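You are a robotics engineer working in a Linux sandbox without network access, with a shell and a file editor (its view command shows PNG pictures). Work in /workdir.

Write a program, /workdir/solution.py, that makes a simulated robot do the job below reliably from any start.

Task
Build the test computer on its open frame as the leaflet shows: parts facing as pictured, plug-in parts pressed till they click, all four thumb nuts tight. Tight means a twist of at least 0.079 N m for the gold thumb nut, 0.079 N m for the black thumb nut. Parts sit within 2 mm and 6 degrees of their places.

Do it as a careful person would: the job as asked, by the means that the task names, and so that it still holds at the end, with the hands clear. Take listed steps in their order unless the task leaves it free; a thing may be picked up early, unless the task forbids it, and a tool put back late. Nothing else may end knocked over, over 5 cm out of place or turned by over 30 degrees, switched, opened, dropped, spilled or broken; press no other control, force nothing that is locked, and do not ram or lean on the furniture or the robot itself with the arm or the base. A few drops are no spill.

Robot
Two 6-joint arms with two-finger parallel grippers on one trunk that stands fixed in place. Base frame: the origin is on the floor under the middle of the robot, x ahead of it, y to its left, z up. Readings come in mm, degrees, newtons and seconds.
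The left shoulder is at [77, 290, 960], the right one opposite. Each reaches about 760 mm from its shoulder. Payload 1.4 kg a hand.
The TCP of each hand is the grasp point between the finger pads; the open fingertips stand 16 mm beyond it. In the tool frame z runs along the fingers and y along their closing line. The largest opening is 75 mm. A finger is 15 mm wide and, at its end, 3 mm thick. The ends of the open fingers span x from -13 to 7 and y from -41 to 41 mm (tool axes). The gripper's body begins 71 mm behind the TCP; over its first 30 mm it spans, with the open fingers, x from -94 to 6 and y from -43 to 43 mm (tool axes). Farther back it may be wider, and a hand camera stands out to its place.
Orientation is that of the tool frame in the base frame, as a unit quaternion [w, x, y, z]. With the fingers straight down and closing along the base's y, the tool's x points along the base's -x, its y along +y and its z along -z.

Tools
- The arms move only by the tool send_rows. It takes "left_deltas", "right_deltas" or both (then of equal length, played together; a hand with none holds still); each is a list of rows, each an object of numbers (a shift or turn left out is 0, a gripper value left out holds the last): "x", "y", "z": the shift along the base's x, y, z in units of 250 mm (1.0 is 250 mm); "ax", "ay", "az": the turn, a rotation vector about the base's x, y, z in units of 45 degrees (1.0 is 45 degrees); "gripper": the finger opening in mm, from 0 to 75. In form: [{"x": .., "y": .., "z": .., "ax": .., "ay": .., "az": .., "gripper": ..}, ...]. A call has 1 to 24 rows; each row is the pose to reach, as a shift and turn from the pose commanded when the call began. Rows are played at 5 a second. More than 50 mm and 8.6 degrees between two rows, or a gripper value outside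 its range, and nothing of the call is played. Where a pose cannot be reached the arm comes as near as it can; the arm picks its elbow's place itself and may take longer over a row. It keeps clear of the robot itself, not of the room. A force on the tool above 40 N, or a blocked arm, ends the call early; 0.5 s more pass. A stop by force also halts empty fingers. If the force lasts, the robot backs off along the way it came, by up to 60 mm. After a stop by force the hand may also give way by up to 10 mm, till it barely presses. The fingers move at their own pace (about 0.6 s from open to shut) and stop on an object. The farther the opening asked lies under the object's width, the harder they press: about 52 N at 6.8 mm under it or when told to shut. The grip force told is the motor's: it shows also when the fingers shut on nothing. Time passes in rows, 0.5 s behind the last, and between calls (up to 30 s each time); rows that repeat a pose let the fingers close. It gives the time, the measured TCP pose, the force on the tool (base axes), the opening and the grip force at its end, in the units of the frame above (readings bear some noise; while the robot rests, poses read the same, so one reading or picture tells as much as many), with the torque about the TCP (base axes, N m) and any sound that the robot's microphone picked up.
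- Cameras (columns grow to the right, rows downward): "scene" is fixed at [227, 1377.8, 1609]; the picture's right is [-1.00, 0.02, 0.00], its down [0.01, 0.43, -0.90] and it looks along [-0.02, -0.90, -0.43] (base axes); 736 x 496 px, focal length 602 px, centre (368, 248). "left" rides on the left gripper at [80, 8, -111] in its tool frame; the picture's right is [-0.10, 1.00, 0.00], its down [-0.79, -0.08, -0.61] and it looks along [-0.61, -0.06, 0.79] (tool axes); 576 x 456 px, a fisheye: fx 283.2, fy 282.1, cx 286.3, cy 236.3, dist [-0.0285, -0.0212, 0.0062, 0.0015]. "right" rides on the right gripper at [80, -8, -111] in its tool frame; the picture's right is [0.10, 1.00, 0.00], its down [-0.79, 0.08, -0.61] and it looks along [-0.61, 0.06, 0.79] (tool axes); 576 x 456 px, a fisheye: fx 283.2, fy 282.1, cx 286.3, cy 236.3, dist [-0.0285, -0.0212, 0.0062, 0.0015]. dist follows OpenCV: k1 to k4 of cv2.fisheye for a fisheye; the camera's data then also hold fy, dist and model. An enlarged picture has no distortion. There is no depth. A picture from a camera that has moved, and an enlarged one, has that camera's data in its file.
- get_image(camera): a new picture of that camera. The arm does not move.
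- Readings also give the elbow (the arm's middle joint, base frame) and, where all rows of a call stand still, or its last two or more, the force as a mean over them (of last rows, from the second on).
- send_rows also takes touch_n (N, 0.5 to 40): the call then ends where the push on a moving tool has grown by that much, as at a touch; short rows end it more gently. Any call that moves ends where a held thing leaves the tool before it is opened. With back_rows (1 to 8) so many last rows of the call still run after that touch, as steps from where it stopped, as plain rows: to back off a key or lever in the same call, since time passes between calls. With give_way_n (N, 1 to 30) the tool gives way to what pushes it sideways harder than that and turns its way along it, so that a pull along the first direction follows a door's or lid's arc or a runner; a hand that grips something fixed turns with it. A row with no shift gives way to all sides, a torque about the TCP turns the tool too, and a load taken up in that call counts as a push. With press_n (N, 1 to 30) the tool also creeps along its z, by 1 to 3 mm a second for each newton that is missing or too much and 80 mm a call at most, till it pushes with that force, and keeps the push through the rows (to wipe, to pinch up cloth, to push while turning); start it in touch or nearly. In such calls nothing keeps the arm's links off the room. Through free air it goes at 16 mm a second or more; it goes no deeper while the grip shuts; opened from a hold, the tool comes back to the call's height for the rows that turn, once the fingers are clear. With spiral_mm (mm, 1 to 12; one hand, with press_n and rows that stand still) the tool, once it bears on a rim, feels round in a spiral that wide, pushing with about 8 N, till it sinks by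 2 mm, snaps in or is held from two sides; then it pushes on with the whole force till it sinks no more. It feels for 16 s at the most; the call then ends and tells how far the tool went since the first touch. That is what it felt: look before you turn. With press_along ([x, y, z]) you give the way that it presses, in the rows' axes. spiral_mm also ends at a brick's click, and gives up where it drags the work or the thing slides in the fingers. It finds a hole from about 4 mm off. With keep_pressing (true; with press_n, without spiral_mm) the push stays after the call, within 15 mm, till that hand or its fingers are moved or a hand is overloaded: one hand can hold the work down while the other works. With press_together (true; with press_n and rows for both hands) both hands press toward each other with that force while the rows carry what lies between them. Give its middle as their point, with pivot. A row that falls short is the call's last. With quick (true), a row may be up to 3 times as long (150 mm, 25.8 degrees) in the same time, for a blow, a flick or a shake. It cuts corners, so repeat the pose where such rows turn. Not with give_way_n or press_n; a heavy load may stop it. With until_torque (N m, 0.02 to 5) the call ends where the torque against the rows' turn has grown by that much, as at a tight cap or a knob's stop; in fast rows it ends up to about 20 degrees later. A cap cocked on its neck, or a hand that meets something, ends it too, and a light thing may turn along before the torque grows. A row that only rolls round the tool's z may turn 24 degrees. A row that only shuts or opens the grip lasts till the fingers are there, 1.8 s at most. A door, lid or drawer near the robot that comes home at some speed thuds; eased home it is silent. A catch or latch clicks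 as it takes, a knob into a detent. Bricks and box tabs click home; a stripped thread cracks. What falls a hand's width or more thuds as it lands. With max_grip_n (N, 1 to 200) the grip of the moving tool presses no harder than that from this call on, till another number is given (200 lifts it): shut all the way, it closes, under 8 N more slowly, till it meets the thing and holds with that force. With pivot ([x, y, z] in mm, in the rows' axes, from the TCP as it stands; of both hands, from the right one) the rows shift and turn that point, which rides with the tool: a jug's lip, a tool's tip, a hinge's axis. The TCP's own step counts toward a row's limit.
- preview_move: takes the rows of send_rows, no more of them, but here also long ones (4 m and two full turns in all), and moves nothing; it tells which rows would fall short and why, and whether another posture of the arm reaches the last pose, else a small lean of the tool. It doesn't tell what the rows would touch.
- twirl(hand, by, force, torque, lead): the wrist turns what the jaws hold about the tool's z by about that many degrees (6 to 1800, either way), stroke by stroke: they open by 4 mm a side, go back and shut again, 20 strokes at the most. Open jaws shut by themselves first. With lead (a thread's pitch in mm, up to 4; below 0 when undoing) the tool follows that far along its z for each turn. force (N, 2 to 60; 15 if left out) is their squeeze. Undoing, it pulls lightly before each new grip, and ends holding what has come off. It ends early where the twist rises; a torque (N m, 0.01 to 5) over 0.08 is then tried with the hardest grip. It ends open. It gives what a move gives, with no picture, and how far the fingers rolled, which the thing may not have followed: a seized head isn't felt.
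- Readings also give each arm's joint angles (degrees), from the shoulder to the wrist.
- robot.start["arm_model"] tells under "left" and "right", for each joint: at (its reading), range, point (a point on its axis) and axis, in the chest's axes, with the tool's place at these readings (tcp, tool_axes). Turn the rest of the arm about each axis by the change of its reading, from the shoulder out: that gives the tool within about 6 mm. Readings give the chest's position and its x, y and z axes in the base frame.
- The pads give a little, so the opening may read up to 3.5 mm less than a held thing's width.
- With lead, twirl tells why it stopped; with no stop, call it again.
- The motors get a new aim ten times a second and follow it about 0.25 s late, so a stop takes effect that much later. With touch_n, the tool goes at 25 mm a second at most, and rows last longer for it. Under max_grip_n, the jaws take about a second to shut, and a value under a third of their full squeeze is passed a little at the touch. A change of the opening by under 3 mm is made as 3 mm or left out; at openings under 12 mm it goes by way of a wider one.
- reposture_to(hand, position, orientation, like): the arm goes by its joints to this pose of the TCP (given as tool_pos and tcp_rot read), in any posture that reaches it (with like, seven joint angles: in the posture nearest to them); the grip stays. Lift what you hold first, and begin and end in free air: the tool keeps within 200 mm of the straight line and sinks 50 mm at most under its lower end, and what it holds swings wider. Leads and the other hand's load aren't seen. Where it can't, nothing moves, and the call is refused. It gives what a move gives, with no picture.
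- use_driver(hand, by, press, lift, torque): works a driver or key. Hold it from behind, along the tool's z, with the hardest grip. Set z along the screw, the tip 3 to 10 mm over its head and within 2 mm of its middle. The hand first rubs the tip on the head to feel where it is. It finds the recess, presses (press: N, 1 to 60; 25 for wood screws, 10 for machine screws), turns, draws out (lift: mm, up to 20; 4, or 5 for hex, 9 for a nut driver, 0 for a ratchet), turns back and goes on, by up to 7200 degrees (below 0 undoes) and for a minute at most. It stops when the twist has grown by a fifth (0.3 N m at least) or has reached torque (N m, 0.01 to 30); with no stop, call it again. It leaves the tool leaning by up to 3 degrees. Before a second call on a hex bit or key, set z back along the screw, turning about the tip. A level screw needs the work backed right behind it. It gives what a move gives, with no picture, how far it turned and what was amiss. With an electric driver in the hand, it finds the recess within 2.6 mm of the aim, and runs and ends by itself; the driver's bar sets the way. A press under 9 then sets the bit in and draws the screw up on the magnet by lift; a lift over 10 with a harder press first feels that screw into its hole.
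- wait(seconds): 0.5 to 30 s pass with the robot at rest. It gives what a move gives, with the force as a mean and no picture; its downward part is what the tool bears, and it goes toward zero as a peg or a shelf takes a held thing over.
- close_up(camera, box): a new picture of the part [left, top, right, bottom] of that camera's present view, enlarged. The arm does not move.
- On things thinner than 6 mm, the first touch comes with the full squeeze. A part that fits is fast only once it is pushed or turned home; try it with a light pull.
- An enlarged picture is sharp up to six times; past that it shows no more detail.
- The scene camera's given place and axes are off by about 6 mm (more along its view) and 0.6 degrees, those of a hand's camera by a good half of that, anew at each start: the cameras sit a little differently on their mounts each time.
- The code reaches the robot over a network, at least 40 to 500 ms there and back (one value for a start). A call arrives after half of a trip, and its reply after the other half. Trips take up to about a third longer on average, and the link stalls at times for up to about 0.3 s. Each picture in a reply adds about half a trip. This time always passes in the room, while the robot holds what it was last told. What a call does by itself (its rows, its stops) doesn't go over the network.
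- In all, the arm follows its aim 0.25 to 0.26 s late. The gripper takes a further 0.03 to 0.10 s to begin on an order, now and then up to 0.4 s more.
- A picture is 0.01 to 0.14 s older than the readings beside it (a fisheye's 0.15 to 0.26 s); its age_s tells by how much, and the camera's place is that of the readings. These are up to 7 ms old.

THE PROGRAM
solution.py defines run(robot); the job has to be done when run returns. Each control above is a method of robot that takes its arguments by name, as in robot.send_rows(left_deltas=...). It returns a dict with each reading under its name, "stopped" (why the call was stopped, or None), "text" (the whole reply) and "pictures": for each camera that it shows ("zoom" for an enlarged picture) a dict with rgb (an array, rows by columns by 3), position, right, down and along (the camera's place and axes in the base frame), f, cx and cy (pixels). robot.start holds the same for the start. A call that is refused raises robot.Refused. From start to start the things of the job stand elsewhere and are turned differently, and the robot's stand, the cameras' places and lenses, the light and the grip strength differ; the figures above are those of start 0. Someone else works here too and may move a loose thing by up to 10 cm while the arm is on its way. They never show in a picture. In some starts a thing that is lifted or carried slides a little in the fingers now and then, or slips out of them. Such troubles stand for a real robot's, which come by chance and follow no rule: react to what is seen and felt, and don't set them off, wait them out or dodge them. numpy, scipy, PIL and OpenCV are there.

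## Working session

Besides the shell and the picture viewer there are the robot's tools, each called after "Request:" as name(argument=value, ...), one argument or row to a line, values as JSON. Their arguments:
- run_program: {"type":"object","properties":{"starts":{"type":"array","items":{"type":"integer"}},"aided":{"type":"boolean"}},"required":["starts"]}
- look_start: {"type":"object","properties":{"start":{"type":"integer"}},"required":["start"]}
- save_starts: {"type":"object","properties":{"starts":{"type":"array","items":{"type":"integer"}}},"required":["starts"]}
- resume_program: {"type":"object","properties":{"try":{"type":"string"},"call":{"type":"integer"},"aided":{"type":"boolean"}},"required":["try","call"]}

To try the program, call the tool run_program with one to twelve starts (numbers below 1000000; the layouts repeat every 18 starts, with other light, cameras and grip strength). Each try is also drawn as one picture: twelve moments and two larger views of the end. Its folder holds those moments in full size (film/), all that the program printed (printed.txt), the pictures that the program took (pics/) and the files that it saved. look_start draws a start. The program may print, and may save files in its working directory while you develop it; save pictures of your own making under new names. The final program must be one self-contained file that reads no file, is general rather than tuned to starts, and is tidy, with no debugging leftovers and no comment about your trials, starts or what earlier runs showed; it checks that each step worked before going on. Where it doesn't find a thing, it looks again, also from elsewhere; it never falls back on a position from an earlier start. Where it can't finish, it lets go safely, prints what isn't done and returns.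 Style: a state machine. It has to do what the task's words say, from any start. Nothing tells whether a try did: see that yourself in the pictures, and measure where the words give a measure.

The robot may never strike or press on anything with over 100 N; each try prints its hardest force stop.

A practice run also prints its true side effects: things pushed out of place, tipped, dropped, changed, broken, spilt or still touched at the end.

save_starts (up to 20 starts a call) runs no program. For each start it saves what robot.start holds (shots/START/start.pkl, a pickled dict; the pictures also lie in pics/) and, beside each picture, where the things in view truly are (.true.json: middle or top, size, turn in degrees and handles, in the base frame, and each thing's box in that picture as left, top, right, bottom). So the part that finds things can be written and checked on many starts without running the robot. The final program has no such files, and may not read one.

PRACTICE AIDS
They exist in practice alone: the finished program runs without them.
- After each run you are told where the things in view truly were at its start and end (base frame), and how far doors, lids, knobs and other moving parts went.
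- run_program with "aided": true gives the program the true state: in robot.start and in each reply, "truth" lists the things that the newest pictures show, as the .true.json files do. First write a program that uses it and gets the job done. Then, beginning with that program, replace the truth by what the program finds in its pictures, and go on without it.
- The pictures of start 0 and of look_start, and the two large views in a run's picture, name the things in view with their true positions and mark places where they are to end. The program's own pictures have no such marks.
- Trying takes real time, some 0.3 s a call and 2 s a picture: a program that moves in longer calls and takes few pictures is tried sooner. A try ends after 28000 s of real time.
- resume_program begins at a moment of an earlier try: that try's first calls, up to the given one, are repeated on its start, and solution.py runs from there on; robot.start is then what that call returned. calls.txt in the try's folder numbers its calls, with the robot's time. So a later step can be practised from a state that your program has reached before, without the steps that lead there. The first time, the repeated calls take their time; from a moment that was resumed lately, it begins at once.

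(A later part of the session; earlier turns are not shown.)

```bash
cd /workdir && sed -n 1,330p src/i_skills.py
```

```text
# ---------------------------------------------------------------------- goals

class Seat:
    """Where a part belongs. rim: how far above it the part meets its socket. early: how far above it to let go."""

    good_enough = 10.0

    def __init__(self, computer, name, local, rim, way="laid", early=0.0):
        self.computer, self.name, self.local, self.rim, self.early = computer, name, local, rim, early
        self.screwed, self.plugged = way == "screwed", way == "plugged"
        self.forces = () if early else (6, 12, 18, 23, 27) if self.plugged else (5,)
        self.started, self.fast, self.presses = False, False, 0

    def poses(self, kind):
        count = 24 if kind.repeats > 4 else kind.repeats
        return np.array([self.computer.pose @ self.local @ pose(axes=rz(360 * k / count)) for k in range(count)])

    def options(self, planner, thing, grasps):
        """The poses that count as seated, with the cost and finger room for each arm and grasp."""
        places = self.poses(thing.kind)
        released = np.array([raised(place, 3.5 if self.screwed else self.early) for place in places])
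        relief = planner.relief(thing, extra=[(thing.shape, released[0])])
        costs, rooms = planner.standing_costs(grasps, released, relief, 3.0, 2.0)
        if self.screwed:
            turning = np.maximum.accumulate([np.roll(costs, steps, axis=0) for steps in range(7)])
            costs = np.minimum(turning[6], turning[3] + 8.0)
        return places, costs, rooms


class Aside:
    """Any free place on the bench outside a banned region."""

    good_enough = 40.0

    def __init__(self, banned):
        self.banned = banned

    def options(self, planner, thing, grasps):
        relief = planner.relief(thing)
        places = planner.bench_places(thing.kind, relief, thing.kind.stands[0], self.banned)
        costs, rooms = planner.taking_costs(grasps, places, relief, relief)
        return places, costs + 6.0 * (places[:, 2, 2] < 0.9)[:, None, None], rooms


def seats(computer):
    """The leaflet's steps in their order."""
    def on_board(x, y, z):
        return pose(np.add(BOARD_ON_FRAME, (x, y, z)))

    x, y = CPU_AT
    steps = [("mainboard", on_board(0, 0, 0), 9.3),
             *(("gold nut", on_board(-HOLE_SPREAD, side * HOLE_SPREAD, 0), 7.7, "screwed", 8.5) for side in (1, -1)),
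             ("processor", on_board(x, y, 3.8), 2.0),
             ("contact frame", on_board(x, y, 5.9), 13.7),
             ("heat sink", on_board(-13, 53, 1), 3.8, "plugged"),
             *(("black nut", on_board(x, y + side * STUD_SPREAD, 12.9), 6.7, "screwed", 6.5) for side in (1, -1)),
             ("power module", on_board(-4, -76, 1), 9.9, "plugged"),
             *(("memory", on_board(slot, 0, 1), 5.9, "plugged") for slot in (-44, -63)),
             ("cooler", on_board(x, y, 7.6), 5.3, "plugged"),
             ("fan", on_board(x + CRADLE_AT[0], y, 7.6 + CRADLE_AT[2] + 40), 18.0, "plugged", 10.0),
             ("button", pose((-62, -99, PLATE_TOP)), 5.2, "plugged"),
             ("drive", pose((35, -101, PLATE_TOP + 1)), 21.0, "plugged"),
             ("card", on_board(16, 76, 1), 9.3, "plugged")]
    return [Seat(computer, *step) for step in steps]


# --------------------------------------------------------------------- skills

OUTLOOKS = (((400, 430, 1000), 10, 5), ((400, 150, 1000), -20, 5), ((500, 130, 990), -25, 20), ((520, 380, 990), -15, 20))
NOOKS = (((370, 300, 950), 0, -12), ((600, 220, 935), -10, 30), ((370, 150, 945), -45, -8), ((570, 70, 935), -30, 30),
         ((400, 400, 945), 45, 0), ((600, 400, 935), 10, 30))


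def settled(kind, frame, floor):
    """The resting pose into which a thing falls from a pose close to it."""
    best = None
    for rest, k in itertools.product(kind.rests, range(kind.repeats)):
        rest = rest @ pose(axes=rz(360 * k / kind.repeats))
        swing = frame[:3, :3] @ rest[:3, :3].T
        if best is None or swing[2, 2] > best[0]:
            best = swing[2, 2], pose(axes=rz(heading(swing))) @ rest
    lowest = kind.shape.corners[apply(frame, kind.shape.corners)[:, 2].argmin()]
    return shifted(best[1], np.r_[(apply(frame, lowest) - apply(best[1], lowest))[:2], floor])


class Skills:
    """What the hands can do, each with a check that it worked."""

    def __init__(self, scene):
        self.scene, self.planner, self.arms = scene, Planner(scene), scene.arms

    # ---- moving and looking

    def other(self, arm):
        return self.arms[arm is self.arms[0]]

    def travel(self, arm, q):
        arm.watching = False
        if self.scene.bench.local is None or not arm.oriented:
            arm.follow([q])
        else:
            arm.follow(self.planner.way(arm, q), 40.0 if arm.load is None else 30.0)

    def go(self, arm, tool):
        self.travel(arm, within_range(arm.calibration.exact(tool)))

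    def park(self, arm):
        if np.abs(arm.goal - arm.resting).max() > 1.0:
            self.travel(arm, arm.resting)

    def make_way(self, arm):
        """Sends the other arm out of the way."""
        self.park(self.other(arm))

    def look_from(self, arm, outlook, first=False):
        (x, y, z), yaw, pitch = outlook
        mirror = arm.chain.mirror
        self.make_way(arm)
        if self.scene.bench.local is not None:
            ground = self.planner.relief().maps[-1].take(Relief.cells(np.array([x, y * mirror])))
            z = max(z, ground + 45.0 + 2.0 * (0 if arm.load is None else arm.load.shape.radius))
        self.travel(arm, within_range(arm.chain.joints(pose((x, y * mirror, z), hand_axes(yaw * mirror, pitch)))))
        if arm.load is None and arm.opening < 70:
            arm.grip(75)
        if not arm.oriented:
            self.scene.calibrate(arm)
        if first:
            self.scene.orient(arm)
        if arm.oriented:
            self.scene.scan(arm)

    def look_over(self, point, swing=0.0):
        """Scans the surroundings of a point with the nearer hand."""
        arm = min(self.arms, key=lambda arm: norm((point - arm.chain.base)[:2]))
        way = (point - arm.chain.base) * (1, 1, 0)
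        x, y, _ = arm.chain.base + unit(way) * np.clip(norm(way), 330, 500)
        yaw, pitch = math.degrees(math.atan2(way[1], way[0])) + swing, np.interp(norm(way), (420, 600), (5, 22))
        self.look_from(arm, ((max(x, 330), y * arm.chain.mirror, BENCH_TOP + 195), yaw * arm.chain.mirror, pitch))

    def get_clear(self, arm):
        """Brings a hand up out of whatever it was at, and finds out whether it still holds its load."""
        if arm.load is not None:
            arm.grip(0)
            if arm.opening < arm.load.width - 4.5:
                self.lose(arm)
        if arm.load is None and 3 < arm.opening < 70:
            arm.grip(arm.opening + 5)
        inward = unit((arm.chain.base - arm.tool[:3, 3]) * (1, 1, 0))
        for way in (UP, -arm.tool[:3, 2], unit(UP + inward)) if arm.tool[2, 3] < BENCH_TOP + 185 else ():
            with contextlib.suppress(Trouble):
                return arm.slide(shifted(arm.tool, 45.0 * way), 8.0)

    def lay_down(self, arm):
        """Leaves a held thing on a free place, as it lies best or else as it is held."""
        thing = arm.load
        move = self.planner.plan(thing, Aside(None))
        if move is None or move.action == "hand_over":
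            spots = self.planner.free_spots(self.planner.relief(), thing.shape.radius)
            spot = min(spots, key=lambda spot: norm(spot - arm.chain.base), default=thing.middle * (1, 1, 0) + BENCH_TOP * UP)
            lowest = apply(thing.pose, thing.shape.corners)[:, 2].min()
            place = shifted(thing.pose, spot - (*thing.middle[:2], lowest))
            move = Move("put_down", arm, inverse(thing.local), thing.width, place, thing.width + 12, 0.0)
        self.put_down(move)

    # ---- taking and leaving

    def pick(self, move, thing):
        """Takes a thing up, unless it turns out to lie otherwise than planned."""
        arm, planner = move.arm, self.planner
        self.make_way(arm)
        arm.grip(move.opening)
        self.go(arm, thing.pose @ move.grasp @ backed(STAND_OFF))
        if not self.find_again(arm, thing):
            return
        grasp = one_grasp(thing.kind, move.grasp, move.width)
        costs, rooms = planner.standing_costs(grasp, thing.pose[None], planner.relief(thing), steep=0.0)
        if not np.isfinite(costs[0, self.arms.index(arm), 0]):
            return
        if abs(move.width + 2 * Relief.GAPS[rooms[0, 0]] - move.opening) > 1:
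            arm.grip(move.width + 2 * Relief.GAPS[rooms[0, 0]])
        self.close_on(arm, thing, move.grasp, move.width)
        arm.slide(raised(arm.tool, 35.0), 8.0)
        self.check_hold(arm)

    def headroom(self, thing, grasp):
        """How far to raise a grasp so that the fingers are over the thing."""
        tips = apply(thing.pose @ grasp, (0, 0, TIP))
        return max(apply(thing.pose, thing.shape.corners)[:, 2].max() - tips[2] + 18.0, 35.0)

    def close_on(self, arm, thing, grasp, width):
        """Brings the open fingers round a thing and takes it."""
        before, near = (thing.pose @ grasp @ backed(distance) for distance in (32.0, 12.0))
        arm.follow(arm.line(arm.tool, before) + arm.line(before, near), 12.0)
        self.pinch(arm, thing, grasp, width, -10.0 * near[:3, 2])
        held = inverse(thing.pose) @ arm.tool
        square = turn(np.degrees(np.cross(held[:3, 1], grasp[:3, 1]))) if thing.kind.repeats <= 4 else np.eye(3)
        held = pose(held[:3, 3] + grasp[:3, 1] * ((grasp[:3, 3] - held[:3, 3]) @ grasp[:3, 1]), square @ held[:3, :3])
        thing.put(inverse(held), variances((1.1, 0.4, 1.0, 1.0, 1.5, 1.0)), arm)
        arm.load, thing.width = thing, width

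    def pinch(self, arm, thing, grasp, width, back):
        depth = min(1.0, 0.06 * np.ptp(thing.shape.corners, axis=0).min() + 0.3)
        for attempt in range(7):
            arm.approach(thing.pose @ grasp, back)
            if attempt == 0 and not self.scene.look_at(arm, thing, STILL, SLIPPED if thing.hand else NUDGED):
                raise Trouble(f"the {thing.name} is not between the fingers")
            miss = (inverse(thing.pose @ grasp) @ arm.tool)[:3, 3]
            trace("close_on miss", miss)
            if np.all(np.abs(miss) < np.array([1.5, 1.5, depth]) * (1 + 0.15 * attempt)):
                break
        arm.grip(0)
        trace("gripped", arm.opening, width)
        if not -4.0 < arm.opening - width < 2.5:
            arm.grip(width + 12)
            raise Trouble(f"the fingers shut to {arm.opening:.0f} mm on the {thing.name}")

    def check_hold(self, arm):
        thing = arm.load
        if arm.opening < thing.width - 4.5:
            raise Trouble(f"the {thing.name} slipped out of the fingers")

    def lose(self, arm):
        arm.load.forget()
        arm.load = None

    def let_go(self, arm, opening, spread=(1.0, 1.0, 1.0, 1.5, 1.5, 2.0)):
        thing, place = arm.load, arm.load.pose
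        arm.grip(opening)
        thing.put(place, variances(spread))
        arm.load = None

    def put_down(self, move):
        arm, thing = move.arm, move.arm.load
        self.make_way(arm)
        self.go(arm, raised(move.place, 22.0) @ inverse(thing.local))
        self.check_hold(arm)
        self.scene.look_at(arm, thing, SLIDING, SLIPPED)
        arm.approach(raised(move.place, 4.0) @ inverse(thing.local), 10.0 * UP)
        arm.slide(raised(move.place, -2.5) @ inverse(thing.local), 2.5)
        self.ease(arm)
        self.let_go(arm, move.opening)
        thing.local = settled(thing.kind, thing.local, apply(move.place, thing.shape.corners)[:, 2].min())
        arm.slide(raised(arm.tool @ backed(STAND_OFF), 3.0), 8.0)

    def hand_over(self, move, thing):
        giver, taker, scene = thing.hand, move.arm, self.scene
        self.make_way(giver)
        self.go(giver, move.place @ inverse(thing.local))
        self.check_hold(giver)
        scene.look_at(giver, thing, SLIDING, SLIPPED)
        taker.grip(move.opening)
        self.go(taker, thing.pose @ move.grasp @ backed(STAND_OFF))
        if not scene.look_at(taker, thing, UNSURE, SLIPPED):
            raise Trouble(f"the {taker.side} hand does not see the {thing.name} in the other one")
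        width = thing.width
        self.close_on(taker, thing, move.grasp, move.width)
        giver.load = None
        taker.slide(taker.tool)
        giver.grip(width + 14)
        giver.slide(giver.tool @ backed(STAND_OFF), 10.0)
        self.park(giver)
        self.check_hold(taker)

    def draw(self, move):
        """Draws the frame along by one of its studs, taking some of its weight."""
        arm, scene, frame = move.arm, self.scene, self.scene.computer
        self.make_way(arm)
        self.go(arm, raised(frame.pose @ move.grasp, 35.0))
        if not scene.look_at(arm, frame, STANDING, NUDGED):
            frame.forget()
            raise Trouble("the frame is not where it was")
        arm.grip(move.opening)
        arm.slide(raised(frame.pose @ move.grasp, 12.0))
        self.pinch(arm, frame, move.grasp, move.width, 10.0 * UP)
        start, tips = arm.tool, (0, 0, TIP - 4)
        with contextlib.suppress(Trouble):
            arm.haul(arm.line(start, shifted(start, move.shift)), 10.0 * unit(move.shift) + 8.0 * UP, tips)
        trace("drawn", move.shift, apply(arm.tool, tips) - apply(start, tips), gap(start, arm.tool), arm.force, arm.opening)
        arm.push(arm.tool, np.zeros(3), tips)
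        shift = (apply(arm.tool, tips) - apply(start, tips)) * (1, 1, 0)
        stud = min(STUDS, key=lambda stud: norm(move.grasp[:2, 3] - stud))
        frame.put(towed(frame, apply(frame.pose, (*stud, 0)), shift)[-1], variances((6, 6, 0.2, 0.1, 0.1, 5)))
        arm.grip(move.opening)
        self.withdraw(arm, 60.0)
        arm.grip(75)
        if not scene.measure(arm, scene.picture(arm), frame):
            frame.forget()

    def drag(self, move, thing):
        """Slides a thing along under the fingertips."""
        arm, tips, force = move.arm, np.array([0.0, 0.0, TIP]), 4.0 if thing.shape.radius < 20 else 6.0
        self.make_way(arm)
        arm.grip(move.opening)
        self.go(arm, raised(thing.pose @ move.grasp, 30.0))
        if not self.find_again(arm, thing):
            return
        self.settle(arm, lambda: raised(thing.pose @ move.grasp, 4.0), 10.0 * UP)
        arm.slide(raised(thing.pose @ move.grasp, -1.0), 2.5)
        arm.push(arm.tool, -force * UP, tips)
        start, end = arm.tool, move.place @ move.grasp
        end[2, 3] = start[2, 3]
        arm.haul(arm.line(start, end), force * (0.45 * unit(move.shift) - UP), tips)
        trace("dragged", move.shift, apply(arm.tool, tips) - apply(start, tips), arm.force)
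        arm.push(arm.tool, np.zeros(3), tips)
        self.withdraw(arm, 45.0)
        thing.put(move.place, variances((8, 8, 1.0, 1.5, 1.5, 10)))
        if not self.scene.look_at(arm, thing, least=0.47):
            thing.forget()

    def shove(self, move, thing):
        """Pushes a thing along from the side with the shut fingertips."""
        arm, tips = move.arm, np.array([0.0, 0.0, TIP])
        self.make_way(arm)
        arm.grip(0)
        self.go(arm, raised(thing.pose @ move.grasp, self.headroom(thing, move.grasp)))
        if not self.find_again(arm, thing):
            return
        start = thing.pose @ move.grasp
        self.settle(arm, lambda: raised(start, 12.0), 10.0 * UP)
        arm.slide(start, 4.0)
        arm.haul(arm.line(start, shifted(start, move.shift)), 1.2 * unit(move.shift), tips)
        trace("shoved", move.shift, apply(arm.tool, tips) - apply(start, tips), arm.force)
        arm.slide(shifted(arm.tool, -3.0 * unit(move.shift)), 3.0)
        self.withdraw(arm, self.headroom(thing, move.grasp) + 10.0)
        arm.grip(75)
        thing.put(move.place, variances((8, 8, 2.0, 3.0, 3.0, 10)))
        if not self.scene.look_at(arm, thing, least=0.5):
            thing.forget()
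```

```bash
cd /workdir && sed -n 331,660p src/i_skills.py
```

```text
    def tip_up(self, move, thing):
        """Pushes the flat fan against a tray's edge and rolls it up on end over that edge."""
        arm, wall, tips = move.arm, move.place, np.array([0.0, 0.0, TIP])
        tools, forces = tipping_path(move.grasp)
        self.make_way(arm)
        arm.grip(move.opening)
        self.go(arm, raised(wall @ shifted(tools[0], (-22, 0, 0)), 40.0))
        if not self.find_again(arm, thing):
            return
        outermost = apply(inverse(wall) @ thing.pose, thing.shape.corners)[:, 0].min()
        arm.approach(wall @ shifted(tools[0], (outermost + 76.0, 0, 0)), 25.0 * UP)
        tools, forces = wall @ tools, forces @ wall[:3, :3].T
        arm.haul(arm.line(arm.tool, tools[0]), 0.5 * forces[0], tips)
        arm.push(tools[0], forces[0], tips)
        trace("against", (inverse(tools[0]) @ arm.tool)[:3, 3], arm.force)
        arm.haul([arm.calibration.exact(tool) for tool in tools], forces, tips)
        trace("tipped", (inverse(tools[-1]) @ arm.tool)[:3, 3], arm.force)
        arm.push(arm.tool, np.zeros(3), tips)
        self.withdraw(arm, 45.0)
        arm.grip(75)
        thing.put(wall @ pose((8.5, 0, 40), rz(0 if thing.pose[2, 0] > 0 else 180)), variances((3, 5, 2, 3, 5, 4), wall[:3, :3]))
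        if not self.scene.look_at(arm, thing, least=0.47):
            thing.forget()

    def find_again(self, arm, thing):
        """Whether a thing on the bench still lies much as it did."""
        before = thing.pose
        if not self.scene.look_at(arm, thing, SETTLED, NUDGED, 0.38):
            thing.forget()
        return thing.local is not None and gap(before, thing.pose)[0] < 15

    def ease(self, arm):
        arm.push(arm.tool, -2.0 * UP, apply(arm.load.local, arm.load.shape.middle), 3)

    def withdraw(self, arm, height=40.0):
        arm.slide(raised(arm.tool, height), 8.0)

    # ---- fitting

    def place(self, seat):
        return self.scene.computer.pose @ seat.local

    def miss(self, thing, seat):
        """The largest sideways error at the lower corners of a part, and their least and greatest height."""
        feet = thing.shape.corners[thing.shape.corners[:, 2] < thing.shape.low[2] + 0.5]
        if thing.kind.repeats > 4:
            feet = feet.mean(0, keepdims=True)
        errors = apply(inverse(self.place(seat)) @ thing.pose, feet) - feet
        return errors[np.hypot(errors[:, 0], errors[:, 1]).argmax(), :2], np.array([errors[:, 2].min(), errors[:, 2].max()])

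    def sight_in(self, arm, thing, seat):
        """Measures a part and the computer in one picture, and again from the side if the other hand is watching."""
        scene, found, seen = self.scene, False, False
        for k, eye in enumerate([arm, self.other(arm)][:1 + self.other(arm).watching] + [arm]):
            if eye is arm and k and found and seen:
                break
            points = apply(thing.pose, thing.shape.corners)
            points = np.vstack([points[points[:, 2] < points[:, 2].min() + 70], self.place(seat)[:3, 3]])
            wide = eye is arm and (thing.shape.radius > 100 or k and not found)
            view = scene.picture(eye) if wide else scene.zoom(eye, points, 22.0 + 12.0 * (eye is arm and k > 0))
            found |= scene.measure(eye, view, scene.computer, STANDING, NUDGED)
            changes = (STANDING, TOPPLED) if thing.hand is None else (SLIDING if eye is arm else UNSURE, SLIPPED)
            seen |= scene.measure(eye, view, thing, *changes)
        if not found:
            scene.computer.forget()
            raise Trouble("the computer is not where it was")
        return seen

    def call_witness(self, thing):
        """Has the idle hand come and watch a held part from the side."""
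        arm = self.other(thing.hand)
        path = None if arm.watching else self.planner.vantage(arm, thing)
        trace("witness", path and path[-1])
        if path is not None:
            if arm.opening < 70:
                arm.grip(75)
            arm.follow(path)
            arm.watching = True

    def watch(self, arm, thing, seat):
        self.check_hold(arm)
        if not self.sight_in(arm, thing, seat):
            raise Trouble(f"the {thing.name} is not seen in the fingers")

    def hover(self, arm, thing, seat):
        """Brings a held part just over its socket."""
        for attempt in range(4):
            arm.approach(raised(self.place(seat), seat.rim + 2.8) @ inverse(thing.local), 10.0 * UP)
            if attempt == 0:
                self.watch(arm, thing, seat)
            across, heights = self.miss(thing, seat)
            trace("hover", across, heights.min(), heights.max(), arm.goal - arm.posture.q)
            if norm(across) < 1.0 + 0.2 * attempt:
                return

    def lower(self, arm, thing, seat, height):
        """Aims a held part at a height over its place."""
        arm.slide(raised(self.place(seat), height) @ inverse(thing.local), 2.5)
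        trace("lower", *self.miss(thing, seat), arm.force, arm.heard)

    def bear_down(self, arm, thing, seat, force):
        """Presses a held part straight down where it stands."""
        arm.push(arm.tool, -force * UP, apply(thing.local, (0, 0, thing.shape.low[2])))
        trace("bear", force, *self.miss(thing, seat), arm.force, arm.heard)

    def inside(self, thing, seat):
        across, heights = self.miss(thing, seat)
        if seat.rim < 3.0:
            return norm(across) < 1.2 and heights.max() < seat.rim + 0.3
        return norm(across) < 2.2 and heights.max() < seat.rim - min(2.0, 0.35 * seat.rim)

    def carry_to(self, arm, thing, seat):
        self.make_way(arm)
        self.go(arm, raised(self.place(seat), seat.rim + 16.0) @ inverse(thing.local))
        self.check_hold(arm)
        if thing.width < 18 and thing.shape.radius > 25:
            self.call_witness(thing)
        self.watch(arm, thing, seat)

    def feel_in(self, arm, thing, seat, radius):
        """Lowers a held part into its socket, feeling round for it if it lands on the rim."""
        self.hover(arm, thing, seat)
        self.lower(arm, thing, seat, seat.rim - 3.0)
        if not self.inside(thing, seat):
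            self.bear_down(arm, thing, seat, 4.0)
        if not self.inside(thing, seat):
            foot = apply(thing.local, (0, 0, thing.shape.low[2]))
            arm.stir(raised(self.place(seat), seat.rim - 1.0) @ inverse(thing.local), radius, 4.0, foot)
            trace("stir", *self.miss(thing, seat), arm.force, arm.heard)

    def look_in_touch(self, arm, thing, seat):
        self.call_witness(thing)
        arm.calibration.wander(20.0)
        self.watch(arm, thing, seat)
        arm.calibration.wander(20.0)
        trace("in touch", *self.miss(thing, seat))

    def insert(self, arm, thing, seat, radius):
        """One try at setting a held part into its socket and pressing it home. Gives whether it is in."""
        self.feel_in(arm, thing, seat, radius)
        if not self.inside(thing, seat) and not arm.clicks:
            self.look_in_touch(arm, thing, seat)
        across, heights = self.miss(thing, seat)
        if self.inside(thing, seat):
            self.lower(arm, thing, seat, seat.early - 1.5)
        elif not (seat.plugged and norm(across) < 1.3 and heights.max() < seat.rim - 0.5):
            return arm.clicks > 0
        limit = arm.strength(arm.posture.q, thing.local[:3, 3])
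        for force in np.unique(np.minimum(seat.forces, limit)):
            if not arm.clicks:
                self.bear_down(arm, thing, seat, force)
        self.ease(arm)
        if heights.max() > seat.rim - 2.5 and seat.plugged and not (arm.clicks or seat.early):
            self.look_in_touch(arm, thing, seat)
            return self.inside(thing, seat)
        return True

    def fit(self, move, seat):
        """Sets a held part into its place, presses it till it clicks if it is to, and lets go of it."""
        arm, thing = move.arm, move.arm.load
        self.carry_to(arm, thing, seat)
        arm.clicks = 0
        if not any(self.insert(arm, thing, seat, radius) for radius in (1.5, 2.0, 2.0, 2.5, 3.0)):
            raise Trouble(f"the {thing.name} does not go into its place")
        seat.fast = seat.plugged and arm.clicks > 0
        self.let_go(arm, move.opening)
        self.expect(thing, seat)
        self.withdraw(arm, self.headroom(thing, inverse(thing.pose) @ arm.tool))

    def expect(self, thing, seat):
        """Takes a part that has been let go of to be in its socket."""
        height = 0.3 * seat.rim * (seat.plugged and not seat.fast)
        thing.put_on(self.scene.computer, raised(seat.local, height), variances((0.4, 0.4, 1.0 + 0.5 * height, 1.0, 1.0, 0.7)))

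    def press(self, thing, seat):
        """Sets a part that stands in its socket upright under the fingertips, and presses it until it clicks."""
        arm, touch, opening = self.planner.prod(thing, seat.presses)
        self.make_way(arm)
        self.go(arm, raised(thing.pose @ touch, 25.0))
        self.sight_in(arm, thing, seat)
        arm.grip(opening)
        upright, tips = self.place(seat) @ touch, apply(inverse(touch), thing.kind.crown)
        sway = apply(thing.pose - self.place(seat), thing.kind.crown)
        way = -unit(upright[:3, :3] @ touch[:3, :3].T @ thing.kind.crown)
        self.settle(arm, lambda: raised(shifted(upright, sway), 3.0), 8.0 * UP)
        arm.clicks = 0
        arm.slide(raised(shifted(upright, sway), -1.0), 2.5)
        limit = arm.strength(arm.posture.q, tips)
        with contextlib.suppress(Trouble):
            arm.push(arm.tool, -5.0 * UP, tips)
            arm.haul(arm.line(arm.tool, raised(upright, (arm.tool - upright)[2, 3])), 5.0 * way, tips)
            for force in np.unique(np.minimum((14, 21, 27, 31, 35), limit)):
                if not arm.clicks:
                    arm.push(raised(upright, (arm.tool - upright)[2, 3]), force * way, tips)
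                    trace("press", force, (arm.tool - upright)[:3, 3], turn_of(arm.tool @ inverse(upright)), arm.force, arm.heard)
            if not arm.clicks and seat.presses > 0:
                arm.push(arm.tool, min(46.0, 2.2 * limit) * way, tips, 2)
            elif not arm.clicks and limit < 30:
                arm.lean_on(way, tips)
        seat.fast |= arm.clicks > 0
        arm.push(arm.tool, np.zeros(3), tips, 3)
        self.expect(thing, seat)
        self.withdraw(arm, 25.0)
        return arm

    def settle(self, arm, target, back):
        """Comes to a pose again and again until the hand is close to it."""
        for attempt in range(4):
            arm.approach(target(), back)
            if norm((arm.tool - target())[:2, 3]) < 1.2 + 0.3 * attempt:
                return

    # ---- thumb nuts

    def orbit(self, arm, tool, middle, relief, elbow):
        """How far a hand can go round a vertical axis from a pose: clockwise (below zero) and the other way."""
        angles = np.arange(-240, 241, 10)
        tools = np.array([turned_about(tool, middle, rz(angle)) for angle in angles])
        q = arm.calibration.roughly(tools)
        free = (leeway(q) > 3) & np.isfinite(self.planner.reach_costs(arm, tools)) & (q[:, 2] > elbow)
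        free &= (relief.room(tools, np.full(len(tools), 15.0)) >= 0) & (np.abs(q[:, 5] - q[24, 5]) < np.abs(angles) + 60)
        return angles[(angles <= 0) & ~free].max(initial=-250) + 10, angles[(angles >= 0) & ~free].min(initial=250) - 10

    def start_nut(self, arm, thing, seat):
        """Gets a held nut onto its stud and turns it until it holds against a light pull."""
        for radius in (1.5, 2.0, 2.0, 2.5, 3.0):
            self.feel_in(arm, thing, seat, radius)
            start, middle = arm.tool, thing.pose[:3, 3]
            angle = np.clip(self.orbit(arm, raised(start, 6.0), middle, self.planner.relief(), 25)[0], -120, -40)
            arm.spin(start, angle, 7.0, -4.0 * UP, middle)
            low = self.miss(thing, seat)[1].max()
            arm.push(arm.tool, 6.5 * UP, np.zeros(3))
            high = self.miss(thing, seat)[1].max()
            trace("start nut", angle, low, high, arm.force, arm.opening)
            self.check_hold(arm)
            if high < low + 4.5:
                return
            self.withdraw(arm, 12.0)
            arm.spin(arm.tool, -angle, 12.0)
        raise Trouble(f"the {thing.name} does not catch its thread")

    def strokes(self, arm, thing, seat):
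        """The worth of the handiest stroke round a nut's place, the hand's pose at its end and its angle."""
        middle, relief, options = self.place(seat)[:3, 3], self.planner.relief(thing), []
        way = middle - arm.chain.base
        for pitch, swing in itertools.product((0, 10, 20, 30, 40), (0, 45, -45)):
            axes = hand_axes(math.degrees(math.atan2(way[1], way[0])) + swing, pitch)
            tool = pose(middle + UP * (seat.early + 3.0 + 0.06 * pitch) - axes[:, 2] * (TIP - 3.0), axes)
            first, last = self.orbit(arm, tool, middle, relief, 38)
            options.append((last - first - 1.5 * pitch - 200 * (last - first < 40), turned_about(tool, middle, rz(first)), last - first))
        return max(options, key=lambda option: option[0])

    def fasten(self, move, seat):
        """Starts a held nut on its stud and lets go of it."""
        arm, thing = move.arm, move.arm.load
        self.carry_to(arm, thing, seat)
        self.start_nut(arm, thing, seat)
        seat.started = True
        self.ease(arm)
        self.let_go(arm, 21.0)
        self.withdraw(arm, 18.0)

    def tighten(self, thing, seat):
        """Turns a started nut stroke by stroke until the wrist feels it tight."""
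        def worth(option):
            return option[1] + 90 * (gap(option[0].tool, thing.pose)[0] < 60)

        thing.put_on(self.scene.computer, raised(seat.local, 3.0), variances((0.3, 0.3, 2.0, 0.5, 0.5, 1.0)))
        arm, _, end, angle = max(((arm, *self.strokes(arm, thing, seat)) for arm in self.arms), key=worth)
        trace("strokes", arm.side, end[2, 2], angle)
        if angle < 30:
            raise Trouble(f"no hand can go round the {thing.name}")
        end = self.stand_round(arm, thing, seat, end)
        middle, hard = self.place(seat)[:3, 3], 0
        for _ in range(math.ceil(3400 / angle)):
            arm.spin(end, angle, 22.0, middle=middle, opening=21.0)
            arm.spin(turned_about(end, middle, rz(angle)), -angle, 18.0, middle=middle, opening=0.0)
            lag, torque = arm.chain.mirror * (arm.posture.q[5] - arm.aim[5]), -arm.moment @ arm.tool[:3, 2]
            trace("stroke", lag, torque, arm.opening, (arm.tool - end)[:3, 3], arm.heard)
            if arm.opening < 10.0:
                seat.started = False
                thing.forget()
                raise Trouble(f"the {thing.name} has left its stud")
            hard = hard + 1 if lag > 1.15 or lag > 0.8 and torque > 0.1 else 0
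            if hard == 2:
                seat.fast = True
                arm.grip(21.0)
                self.expect(thing, seat)
                self.withdraw(arm, 25.0)
                return arm
        raise Trouble(f"the {thing.name} does not get tight")

    def stand_round(self, arm, thing, seat, tool):
        """Brings the open fingers round a nut on its stud."""
        local = inverse(self.place(seat)) @ tool
        if gap(arm.tool, thing.pose)[0] < 60:
            arm.follow([arm.calibration.exact(raised(tool, 18.0))])
        else:
            self.make_way(arm)
            self.go(arm, raised(tool, 30.0))
            self.sight_in(arm, thing, seat)
        tool = self.place(seat) @ local
        if abs(arm.opening - 21.0) > 3:
            arm.grip(21.0)
        arm.approach(raised(tool, 9.0), 9.0 * UP)
        arm.slide(tool, 3.0)
        return tool

    def inspect(self, arm, thing, seat):
        """Looks at a part that has been let go of. Gives its sideways error and its height over its place."""
        arm.grip(75)
        if not self.sight_in(arm, thing, seat):
            return np.inf, np.inf
        across, heights = self.miss(thing, seat)
        trace("inspect", across, heights.min(), heights.max())
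        return norm(across), heights.max()

    def join(self, thing, seat):
        """Makes a fitted part one with the computer."""
        computer = self.scene.computer
        computer.shape = joined([(computer.shape, pose()), (thing.shape, seat.local)])
        computer.kind = Kind(computer.shape, GREEN, 0.0, rests=[pose()])
        self.scene.things.remove(thing)
        thing.local = None
```

```bash
cd /workdir && cat src/g_sight.py
```

```text
# --------------------------------------------------------------------- scene

def in_holder(name, height=5.0, axes=None):
    return pose(np.add(RACK_AT, (*HOLDERS[name][:2], height)), axes)


STORED = [("mainboard", pose((0, 0, 21.6)), (1.5, 1.5, 0.3, 0.3, 0.3, 1.0)),
          ("processor", pose((-150, 60, 16)), (4, 4, 0.3, 0.5, 0.5, 7)),
          ("contact frame", pose((-150, -35, 16)), (8, 5, 1.5, 1, 8, 3)),
          ("memory", in_holder("near memory", 4, ry(3.4)), (0.5, 0.5, 0.5, 0.4, 3, 0.4)),
          ("memory", in_holder("far memory", 4, ry(-3.4)), (0.5, 0.5, 0.5, 0.4, 3, 0.4)),
          ("power module", in_holder("power", 4), (0.5, 0.5, 0.5, 2, 0.5, 0.7)),
          ("drive", in_holder("drive", 4), (0.5, 1.0, 0.5, 2, 0.5, 0.7)),
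          ("card", in_holder("card", 4), (0.5, 1.0, 0.5, 3, 0.5, 0.5)),
          ("cooler", in_holder("cooler", 4), (1, 1, 0.5, 1, 1, 1)),
          ("fan", in_holder("fan", 44), (1, 1, 0.5, 1, 2, 1))]
LANDMARKS = (("mainboard",), ("memory", "power module", "drive", "card"))
LOOSE = ["frame", "heat sink", "gold nut", "gold nut", "button", "black nut", "black nut"]
STILL, STANDING = np.zeros((6, 6)), variances((0.1, 0.1, 0.02, 0.02, 0.02, 0.05))
SETTLED, NUDGED = variances((0.8, 0.8, 0.1, 0.2, 0.2, 1.5)), variances((6.0, 6.0, 0.2, 0.1, 0.1, 4.0))
SLIDING, SLIPPED = variances((0.15, 0.05, 0.15, 0.08, 0.3, 0.08)), variances((5.0, 0.7, 5.0, 2.0, 14.0, 2.0))
UNSURE, TOPPLED = variances((1.5, 0.1, 1.5, 0.3, 1.5, 0.3)), variances((3.0, 3.0, 3.0, 6.0, 6.0, 5.0))
LYING, TILTED = np.array([1.0, 1.0, 0.3, 0.5, 0.5, 1.0]), np.array([1.0, 1.0, 4.0, 8.0, 8.0, 1.0])


def across_sight(view, point):
    return np.linalg.svd((point - view.eye[:3, 3])[None])[2][1:]


class Scene:
    """The bench and all that is on it, kept up to date from the hands' pictures."""

    def __init__(self, robot):
        self.belief = Belief()
        self.arms = [Arm(robot, side, self.belief) for side in ("left", "right")]
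        common = np.zeros((6, len(self.belief.covariance)))
        for arm in self.arms:
            common[:, arm.calibration.slot][:, Calibration.STAND] = lever(pose((500, 0, BENCH_TOP)), arm.chain.base).T
        self.belief.covariance += common.T @ variances((40, 40, 8, 0.7, 0.7, 2.5)) @ common
        self.kinds = catalogue()
        self.mat = mat_model()
        self.bench = Thing("bench", Kind(joined([(self.mat, pose()), *trays()]), MAT, 0.0), self.belief)
        stocks = [[(self.kinds[name].shape, stored) for name, stored, _ in STORED if name in names] for names in LANDMARKS]
        self.landmarks = [Thing("tray", Kind(joined([tray, *stock]), TRAY, 0.0), self.belief) for tray, stock in zip(trays(), stocks)]
        self.fingers = Thing("fingers", Kind(hand_shape(75.0), FINGER, 0.0), self.belief)
        self.things = [Thing(name, self.kinds[name], self.belief) for name in [entry[0] for entry in STORED] + LOOSE]
        self.computer = self.named("frame")[0]

    def named(self, name):
        return [thing for thing in self.things if thing.name == name]

    def placed(self):
        return [thing for thing in self.things if thing.local is not None]

    def is_loose(self, thing):
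        """Whether a thing is out of the places in the trays."""
        return not any(name == thing.name and norm((self.bench.pose @ stored - thing.pose)[:3, 3]) < 25 for name, stored, _ in STORED)

    def scenery(self, *without):
        """Shapes and poses of all that a camera may see."""
        hands = [(hand_shape(round(arm.opening, 1)), arm.tool) for arm in self.arms if self.fingers not in without]
        if any(thing in self.landmarks for thing in without):
            return [(self.mat, self.bench.pose), *hands]
        return [(thing.shape, thing.pose) for thing in [self.bench, *self.placed()]
                if thing.local is not None and thing not in without] + hands

    # ---- measuring

    def match(self, arm, view, thing, change=STILL):
        """Fits a thing to a picture, as widely as the doubt about it and a change since the last look ask."""
        view.eye = arm.eye
        middle, radius = thing.middle, min(thing.shape.radius, 150.0)
        own = thing.rows(middle)[:, thing.slot]
        rows = thing.rows(middle) - arm.calibration.eye_rows(arm.posture, middle)
        sight = middle - view.eye[:3, 3]
        noise = variances([0.08] * 3 + [math.degrees(0.08 / radius)] * 3) + own @ change @ own.T
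        noise[:3, :3] += np.outer(sight, sight) * (0.14 / radius + 1.0 / radius ** 2) ** 2
        match = Match([view], thing.shape, thing.pose, self.belief.doubt(rows) + noise, self.scenery(thing)).solve()
        match.rows, match.change, match.colours = rows, change, match.colouring()
        match.quality = math.sqrt(match.support * match.colours) * (match.count >= 8)
        match.good = match.quality >= np.interp(min(match.doubt, 0.6 * match.moved + 0.5), (1.0, 4.0), (0.3, 0.42)) and match.surprise < 7.0
        return match

    def adopt(self, thing, match):
        self.belief.loosen(thing, match.change)
        self.belief.learn(match.rows, match.prior, match.twist, match.covariance)

    def measure(self, arm, view, thing, change=STILL, upset=None, least=0.0):
        """Measures a thing that may have moved a little or, if that fits clearly better, a good deal."""
        match = self.match(arm, view, thing, change)
        if upset is not None and (match.quality < 0.62 or match.surprise > 4.0):
            wide = self.match(arm, view, thing, upset)
            match = wide if wide.good and (wide.quality > match.quality + 0.06 or not match.good) else match
        good = match.good and match.quality >= least
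        trace("measure", thing.name + "*" * (match.change is upset), match, good, view, self)
        if good and not (thing.hand is arm and thing.seen and match.moved < 0.1):
            self.adopt(thing, match)
            view.eye, thing.seen = arm.eye, True
        return good

    def exposure(self, view, thing, frame=None):
        """The share of a thing that is in a picture and not hidden."""
        points = apply(thing.pose if frame is None else frame, thing.shape.edges.mean(1)[::len(thing.shape.edges) // 60 + 1])
        reach = np.linalg.norm(points - view.eye[:3, 3], axis=1)
        depth = cast(self.scenery(thing), view.eye[:3, 3], unit(points - view.eye[:3, 3]))[0]
        return np.mean(view.shows(view.project(points)) & (depth > reach - 5))

    def zoom(self, arm, points, margin=10.0):
        """An enlarged picture of some points and their surroundings."""
        lens = arm.lens
        lens.eye = arm.eye
        pixels = lens.project(np.asarray(points))
        low, high = pixels.min(0), pixels.max(0)
        least = max(48.0 * (lens.rays((low + high) / 2) @ lens.eye[:3, 2]) ** 2, 16.0)
        half = min(max((high - low).max() / 2 + margin / lens.grain(np.mean(points, axis=0)), least), 200.0)
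        middle = np.clip((low + high) / 2, half + 1, lens.size - half - 1)
        return self.picture(arm, [*(middle - half), *(middle + half)])

    def picture(self, arm, box=None):
        """A new picture, with its exposure and tint set by what is known to be in it."""
        view = arm.picture(box)
        if arm.oriented:
            pixels = np.stack(np.meshgrid(*(np.linspace(4, size - 5, 24) for size in view.size)), -1).reshape(-1, 2)
            _, colour, normal, _ = cast(self.scenery(), view.eye[:3, 3], view.rays(pixels))
            expected, seen = shaded(colour, normal), sample(view.blurred(1.5), pixels)
            good = ~np.isnan(expected[:, 0]) & (likeness(seen, expected) > 0.25) & view.shows(pixels)
            if good.sum() > 40:
                view.rgb, view.blurs = view.rgb * np.float32(np.median((expected[good] + 5) / (seen[good] + 5), axis=0)), {}
        return view

    def look_at(self, arm, thing, change=STILL, upset=None, least=0.0):
        """Measures a thing in an enlarged picture."""
        doubt = self.belief.doubt(thing.rows(thing.middle) - arm.calibration.eye_rows(arm.posture, thing.middle)) + change
        margin = (8.0 if upset is None else 14.0) + min(1.5 * math.sqrt(np.trace(doubt[:3, :3])), 30.0)
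        return self.measure(arm, self.zoom(arm, apply(thing.pose, thing.shape.corners), margin), thing, change, upset, least)

    # ---- getting to know the cameras and the bench

    def calibrate(self, arm):
        """Learns from the fingers how the camera sits, and from the mat how it tints."""
        view = arm.picture()
        pixels = np.stack(np.meshgrid(*(np.arange(0, size, 4) for size in view.size)), -1).reshape(-1, 2)
        colours = sample(view.rgb, pixels[view.rays(pixels)[:, 2] < -0.5])
        mat = colours[likeness(colours, np.array(MAT, float)) > 0.5]
        if len(mat) > 200:
            arm.gain = arm.gain * MAT / np.median(mat, axis=0)
        self.fingers.shape = hand_shape(round(arm.opening, 1))
        self.fingers.put(pose(), STILL, arm)
        tips = [(x, y * (arm.opening / 2 + 10), z) for x, z in ((7, TIP), (-30, -20)) for y in (-1, 1)]
        return self.measure(arm, self.zoom(arm, apply(arm.tool, tips)), self.fingers)

    def orient(self, arm):
        """Finds the trays in an arm's first pictures, with the help of the parts stored on them."""
        view = arm.picture()
        if self.bench.local is None:
            arm.oriented = any(self.try_bench(arm, view, pixel) for pixel in self.spots(view, self.kinds["mainboard"], None))
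            for thing, (_, stored, spread) in zip(self.things, STORED if arm.oriented else ()):
                thing.put(self.bench.pose @ stored, variances(spread))
            return
        for tray in sorted(self.landmarks, key=lambda tray: view.grain(tray.middle)):
            view.eye = arm.eye
            if self.exposure(view, tray) > 0.75 and view.grain(tray.middle) < 1.7:
                arm.oriented |= self.look_at(arm, tray, least=0.55)

    def try_bench(self, arm, view, pixel):
        """Takes a green patch for the mainboard on its tray, and sees whether that fits."""
        stored, before = STORED[0][1], self.belief.covariance.copy()
        point = view.on_level(pixel, BENCH_TOP + stored[2, 3])
        for thing in (self.bench, *self.landmarks):
            thing.put(pose(point - stored[:3, 3]), STILL)
        self.belief.tie(across_sight(view, point) @ arm.calibration.eye_rows(arm.posture, point)[:3], np.eye(2) * 20.0 ** 2)
        if not self.look_at(arm, self.landmarks[0], least=0.58):
            self.bench.local, self.belief.covariance = None, before
            return False
        offset = arm.calibration.values[:3] * (1, 1, 0)
        for thing in (self.bench, *self.landmarks):
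            thing.local = shifted(thing.local, -offset)
        for each in self.arms:
            each.calibration.values[:3] -= offset
        return True

    # ---- finding things

    def ground(self, view):
        """For a grid of pixels: the colours expected, and where nothing new can be made out."""
        grid = np.stack(np.meshgrid(*(np.arange(0, size, 2) for size in view.size)), -1)
        x, y, _ = np.moveaxis(apply(inverse(self.bench.pose), view.on_level(grid, BENCH_TOP + 20)), -1, 0)
        inside = (x > BENCH_X[0] - 60) & (x < 330) & (y > BENCH_Y[0] - 50) & (y < BENCH_Y[1] + 30) & view.shows(grid)
        expected = np.full((*inside.shape, 3), np.nan)
        _, colour, normal, _ = cast(self.scenery(), view.eye[:3, 3], view.rays(grid[inside]))
        expected[inside] = shaded(colour, normal)
        return expected

    def spots(self, view, kind, expected):
        """Pixels where a patch of the kind's colour shows that nothing known accounts for."""
        seen = view.blurred(0.7)[::2, ::2]
        like = likeness(seen, kind.mark)
        if expected is not None and kind.shape.radius < 20:
            like = np.maximum(like, likeness(seen, 0.75 * kind.mark + 0.25 * expected))
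        mask = like > 0.4
        if expected is not None:
            known = np.isnan(expected[..., 0]) | (likeness(np.nan_to_num(expected), kind.mark) > 0.4)
            mask &= (like > likeness(seen, expected)) & ~known
        size = 1 + 2 * (kind.shape.radius > 40)
        mask = cv2.morphologyEx(mask.astype(np.uint8), cv2.MORPH_OPEN, np.ones((2, 2) if size == 1 else (size, size)))
        mask = cv2.morphologyEx(mask, cv2.MORPH_CLOSE, np.ones((size, size)))
        _, _, stats, centres = cv2.connectedComponentsWithStats(mask)
        found = []
        for cells, pixel in zip(stats[1:, cv2.CC_STAT_AREA], 2 * centres[1:]):
            area = cells * (2 * view.grain(view.on_level(pixel, BENCH_TOP + 10))) ** 2
            if 0.1 * kind.patch < area < 6 * kind.shape.radius ** 2 and view.rays(pixel)[2] < -0.25:
                found.append((abs(math.log(area / kind.patch)), pixel))
        return [pixel for _, pixel in sorted(found, key=lambda entry: entry[0])[:4]]

    def support(self, point):
        """Height of what lies under a point."""
        fixed = [(thing.shape, thing.pose) for thing in (self.bench, self.computer) if thing.local is not None]
        offsets = np.array([(0, 0, 0), (4, 0, 0), (-4, 0, 0), (0, 4, 0), (0, -4, 0)])
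        drops = [cast(fixed, np.r_[point[:2], BENCH_TOP + 300] + offset, -UP[None])[0][0] for offset in offsets]
        return BENCH_TOP + 300 - min(np.median(drops), 300.0)

    def guesses(self, view, thing, ray):
        """Rated resting poses that put the thing's coloured patch on a ray: the best ones, and the best on each side."""
        kind, origin, others = thing.kind, view.eye[:3, 3], self.scenery(thing)
        random = np.random.default_rng(0)
        jitter = random.normal(size=(48, 6)) * (*[0.1 * kind.shape.radius + 0.5] * 2, 0, 0, 0, 8)
        rated = []
        for rank, rest in enumerate(kind.rests):
            height = apply(rest, kind.mark_at)[2]
            floor = self.support(origin + ray * (BENCH_TOP + height - origin[2]) / ray[2])
            point = origin + ray * (floor + height - origin[2]) / ray[2]
            for yaw in range(0, 360 // kind.repeats if abs(rest[2, 2]) > 0.99 else 360, 30):
                frame = pose(axes=rz(yaw)) @ rest
                frame = shifted(frame, point - apply(frame, kind.mark_at))
                frames = twisted(frame, apply(frame, kind.shape.middle), jitter)
                scores = Pattern(view, kind.shape, frame, others).rate(frames)
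                rated.append((scores.max() * (1.0 if rank == 0 else 0.96), frames[scores.argmax()], rank))
        rated.sort(key=lambda entry: -entry[0])
        ranks = [rank for *_, rank in rated]
        return [entry[:2] for k, entry in enumerate(rated) if k < 3 or ranks[:k].count(ranks[k]) < 1 + (len(kind.rests) < 4)]

    def try_pose(self, arm, view, thing, frame, spread):
        """Fits a thing from a guess that was read off this picture. Gives the fit and the belief that goes with it."""
        before = self.belief.covariance.copy()
        thing.put(frame, variances(spread * (80, 80, 1, 1, 1, 10)))
        rows = thing.rows(thing.middle) - arm.calibration.eye_rows(arm.posture, thing.middle)
        self.belief.tie(across_sight(view, thing.middle) @ rows[:3], np.eye(2) * (0.06 * thing.shape.radius + 0.6) ** 2)
        match = self.match(arm, view, thing)
        match.belief, self.belief.covariance, thing.local = self.belief.covariance, before, None
        return match

    def identify(self, arm, view, thing, pixel):
        """Looks whether a coloured patch is the thing, and how it lies."""
        ray = view.rays(pixel)
        guesses = self.guesses(view, thing, ray)
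        if guesses[0][0] < 0.25:
            return False
        if thing.shape.radius < 90 * view.grain(guesses[0][1][:3, 3]):
            view = self.zoom(arm, apply(guesses[0][1], thing.shape.corners), 0.5 * thing.shape.radius)
            guesses = self.guesses(view, thing, ray)
            if guesses[0][0] < 0.35:
                return False
        spread = TILTED if 30 < thing.shape.radius < 120 else LYING
        best = max((self.try_pose(arm, view, thing, frame, spread) for _, frame in guesses[:8]),
                   key=lambda match: match.quality + 0.03 * (lean(match.frame) < 30))
        good = best.quality >= (0.56 if thing.shape.radius < 20 else 0.52) and self.exposure(view, thing, best.frame) > 0.65
        trace("identify", thing.name, best, good, view, self)
        if good:
            self.belief.covariance, thing.local, thing.hand, thing.seen = best.belief, best.guess, None, True
            self.adopt(thing, best)
        return good

    def plainly_shown(self, view, thing):
        return view.grain(thing.middle) < 0.25 + 0.1 * min(thing.shape.radius, 14.0) and self.exposure(view, thing) > 0.7

    def looks_right(self, view, thing):
        """Whether the colours in a wide picture are much as the thing should make them."""
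        jitter = np.random.default_rng(0).normal(size=(60, 6)) * (2.5, 2.5, 0.5, 0, 0, 1)
        pattern = Pattern(view, thing.shape, thing.pose, self.scenery(thing))
        return pattern.rate(twisted(thing.pose, thing.middle, jitter)).max() > 0.42

    def scan(self, arm):
        """Takes a wide picture, checks what is known against it and looks in it for what is missing."""
        view = self.picture(arm)
        things = sorted(self.things, key=lambda thing: -thing.shape.radius)
        for thing in things:
            if thing.local is not None and thing.hand is None and self.plainly_shown(view, thing):
                if not (thing.seen and self.looks_right(view, thing)):
                    if not self.look_at(arm, thing, SETTLED if thing.seen else STILL, NUDGED if thing.seen else None, 0.38):
                        thing.forget()
                    view.eye = arm.eye
        expected = None
        for thing in things:
            if thing.local is None:
                expected = self.ground(view) if expected is None else expected
                if any(self.identify(arm, view, thing, pixel) for pixel in self.spots(view, thing.kind, expected)):
                    expected, view.eye = None, arm.eye
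```

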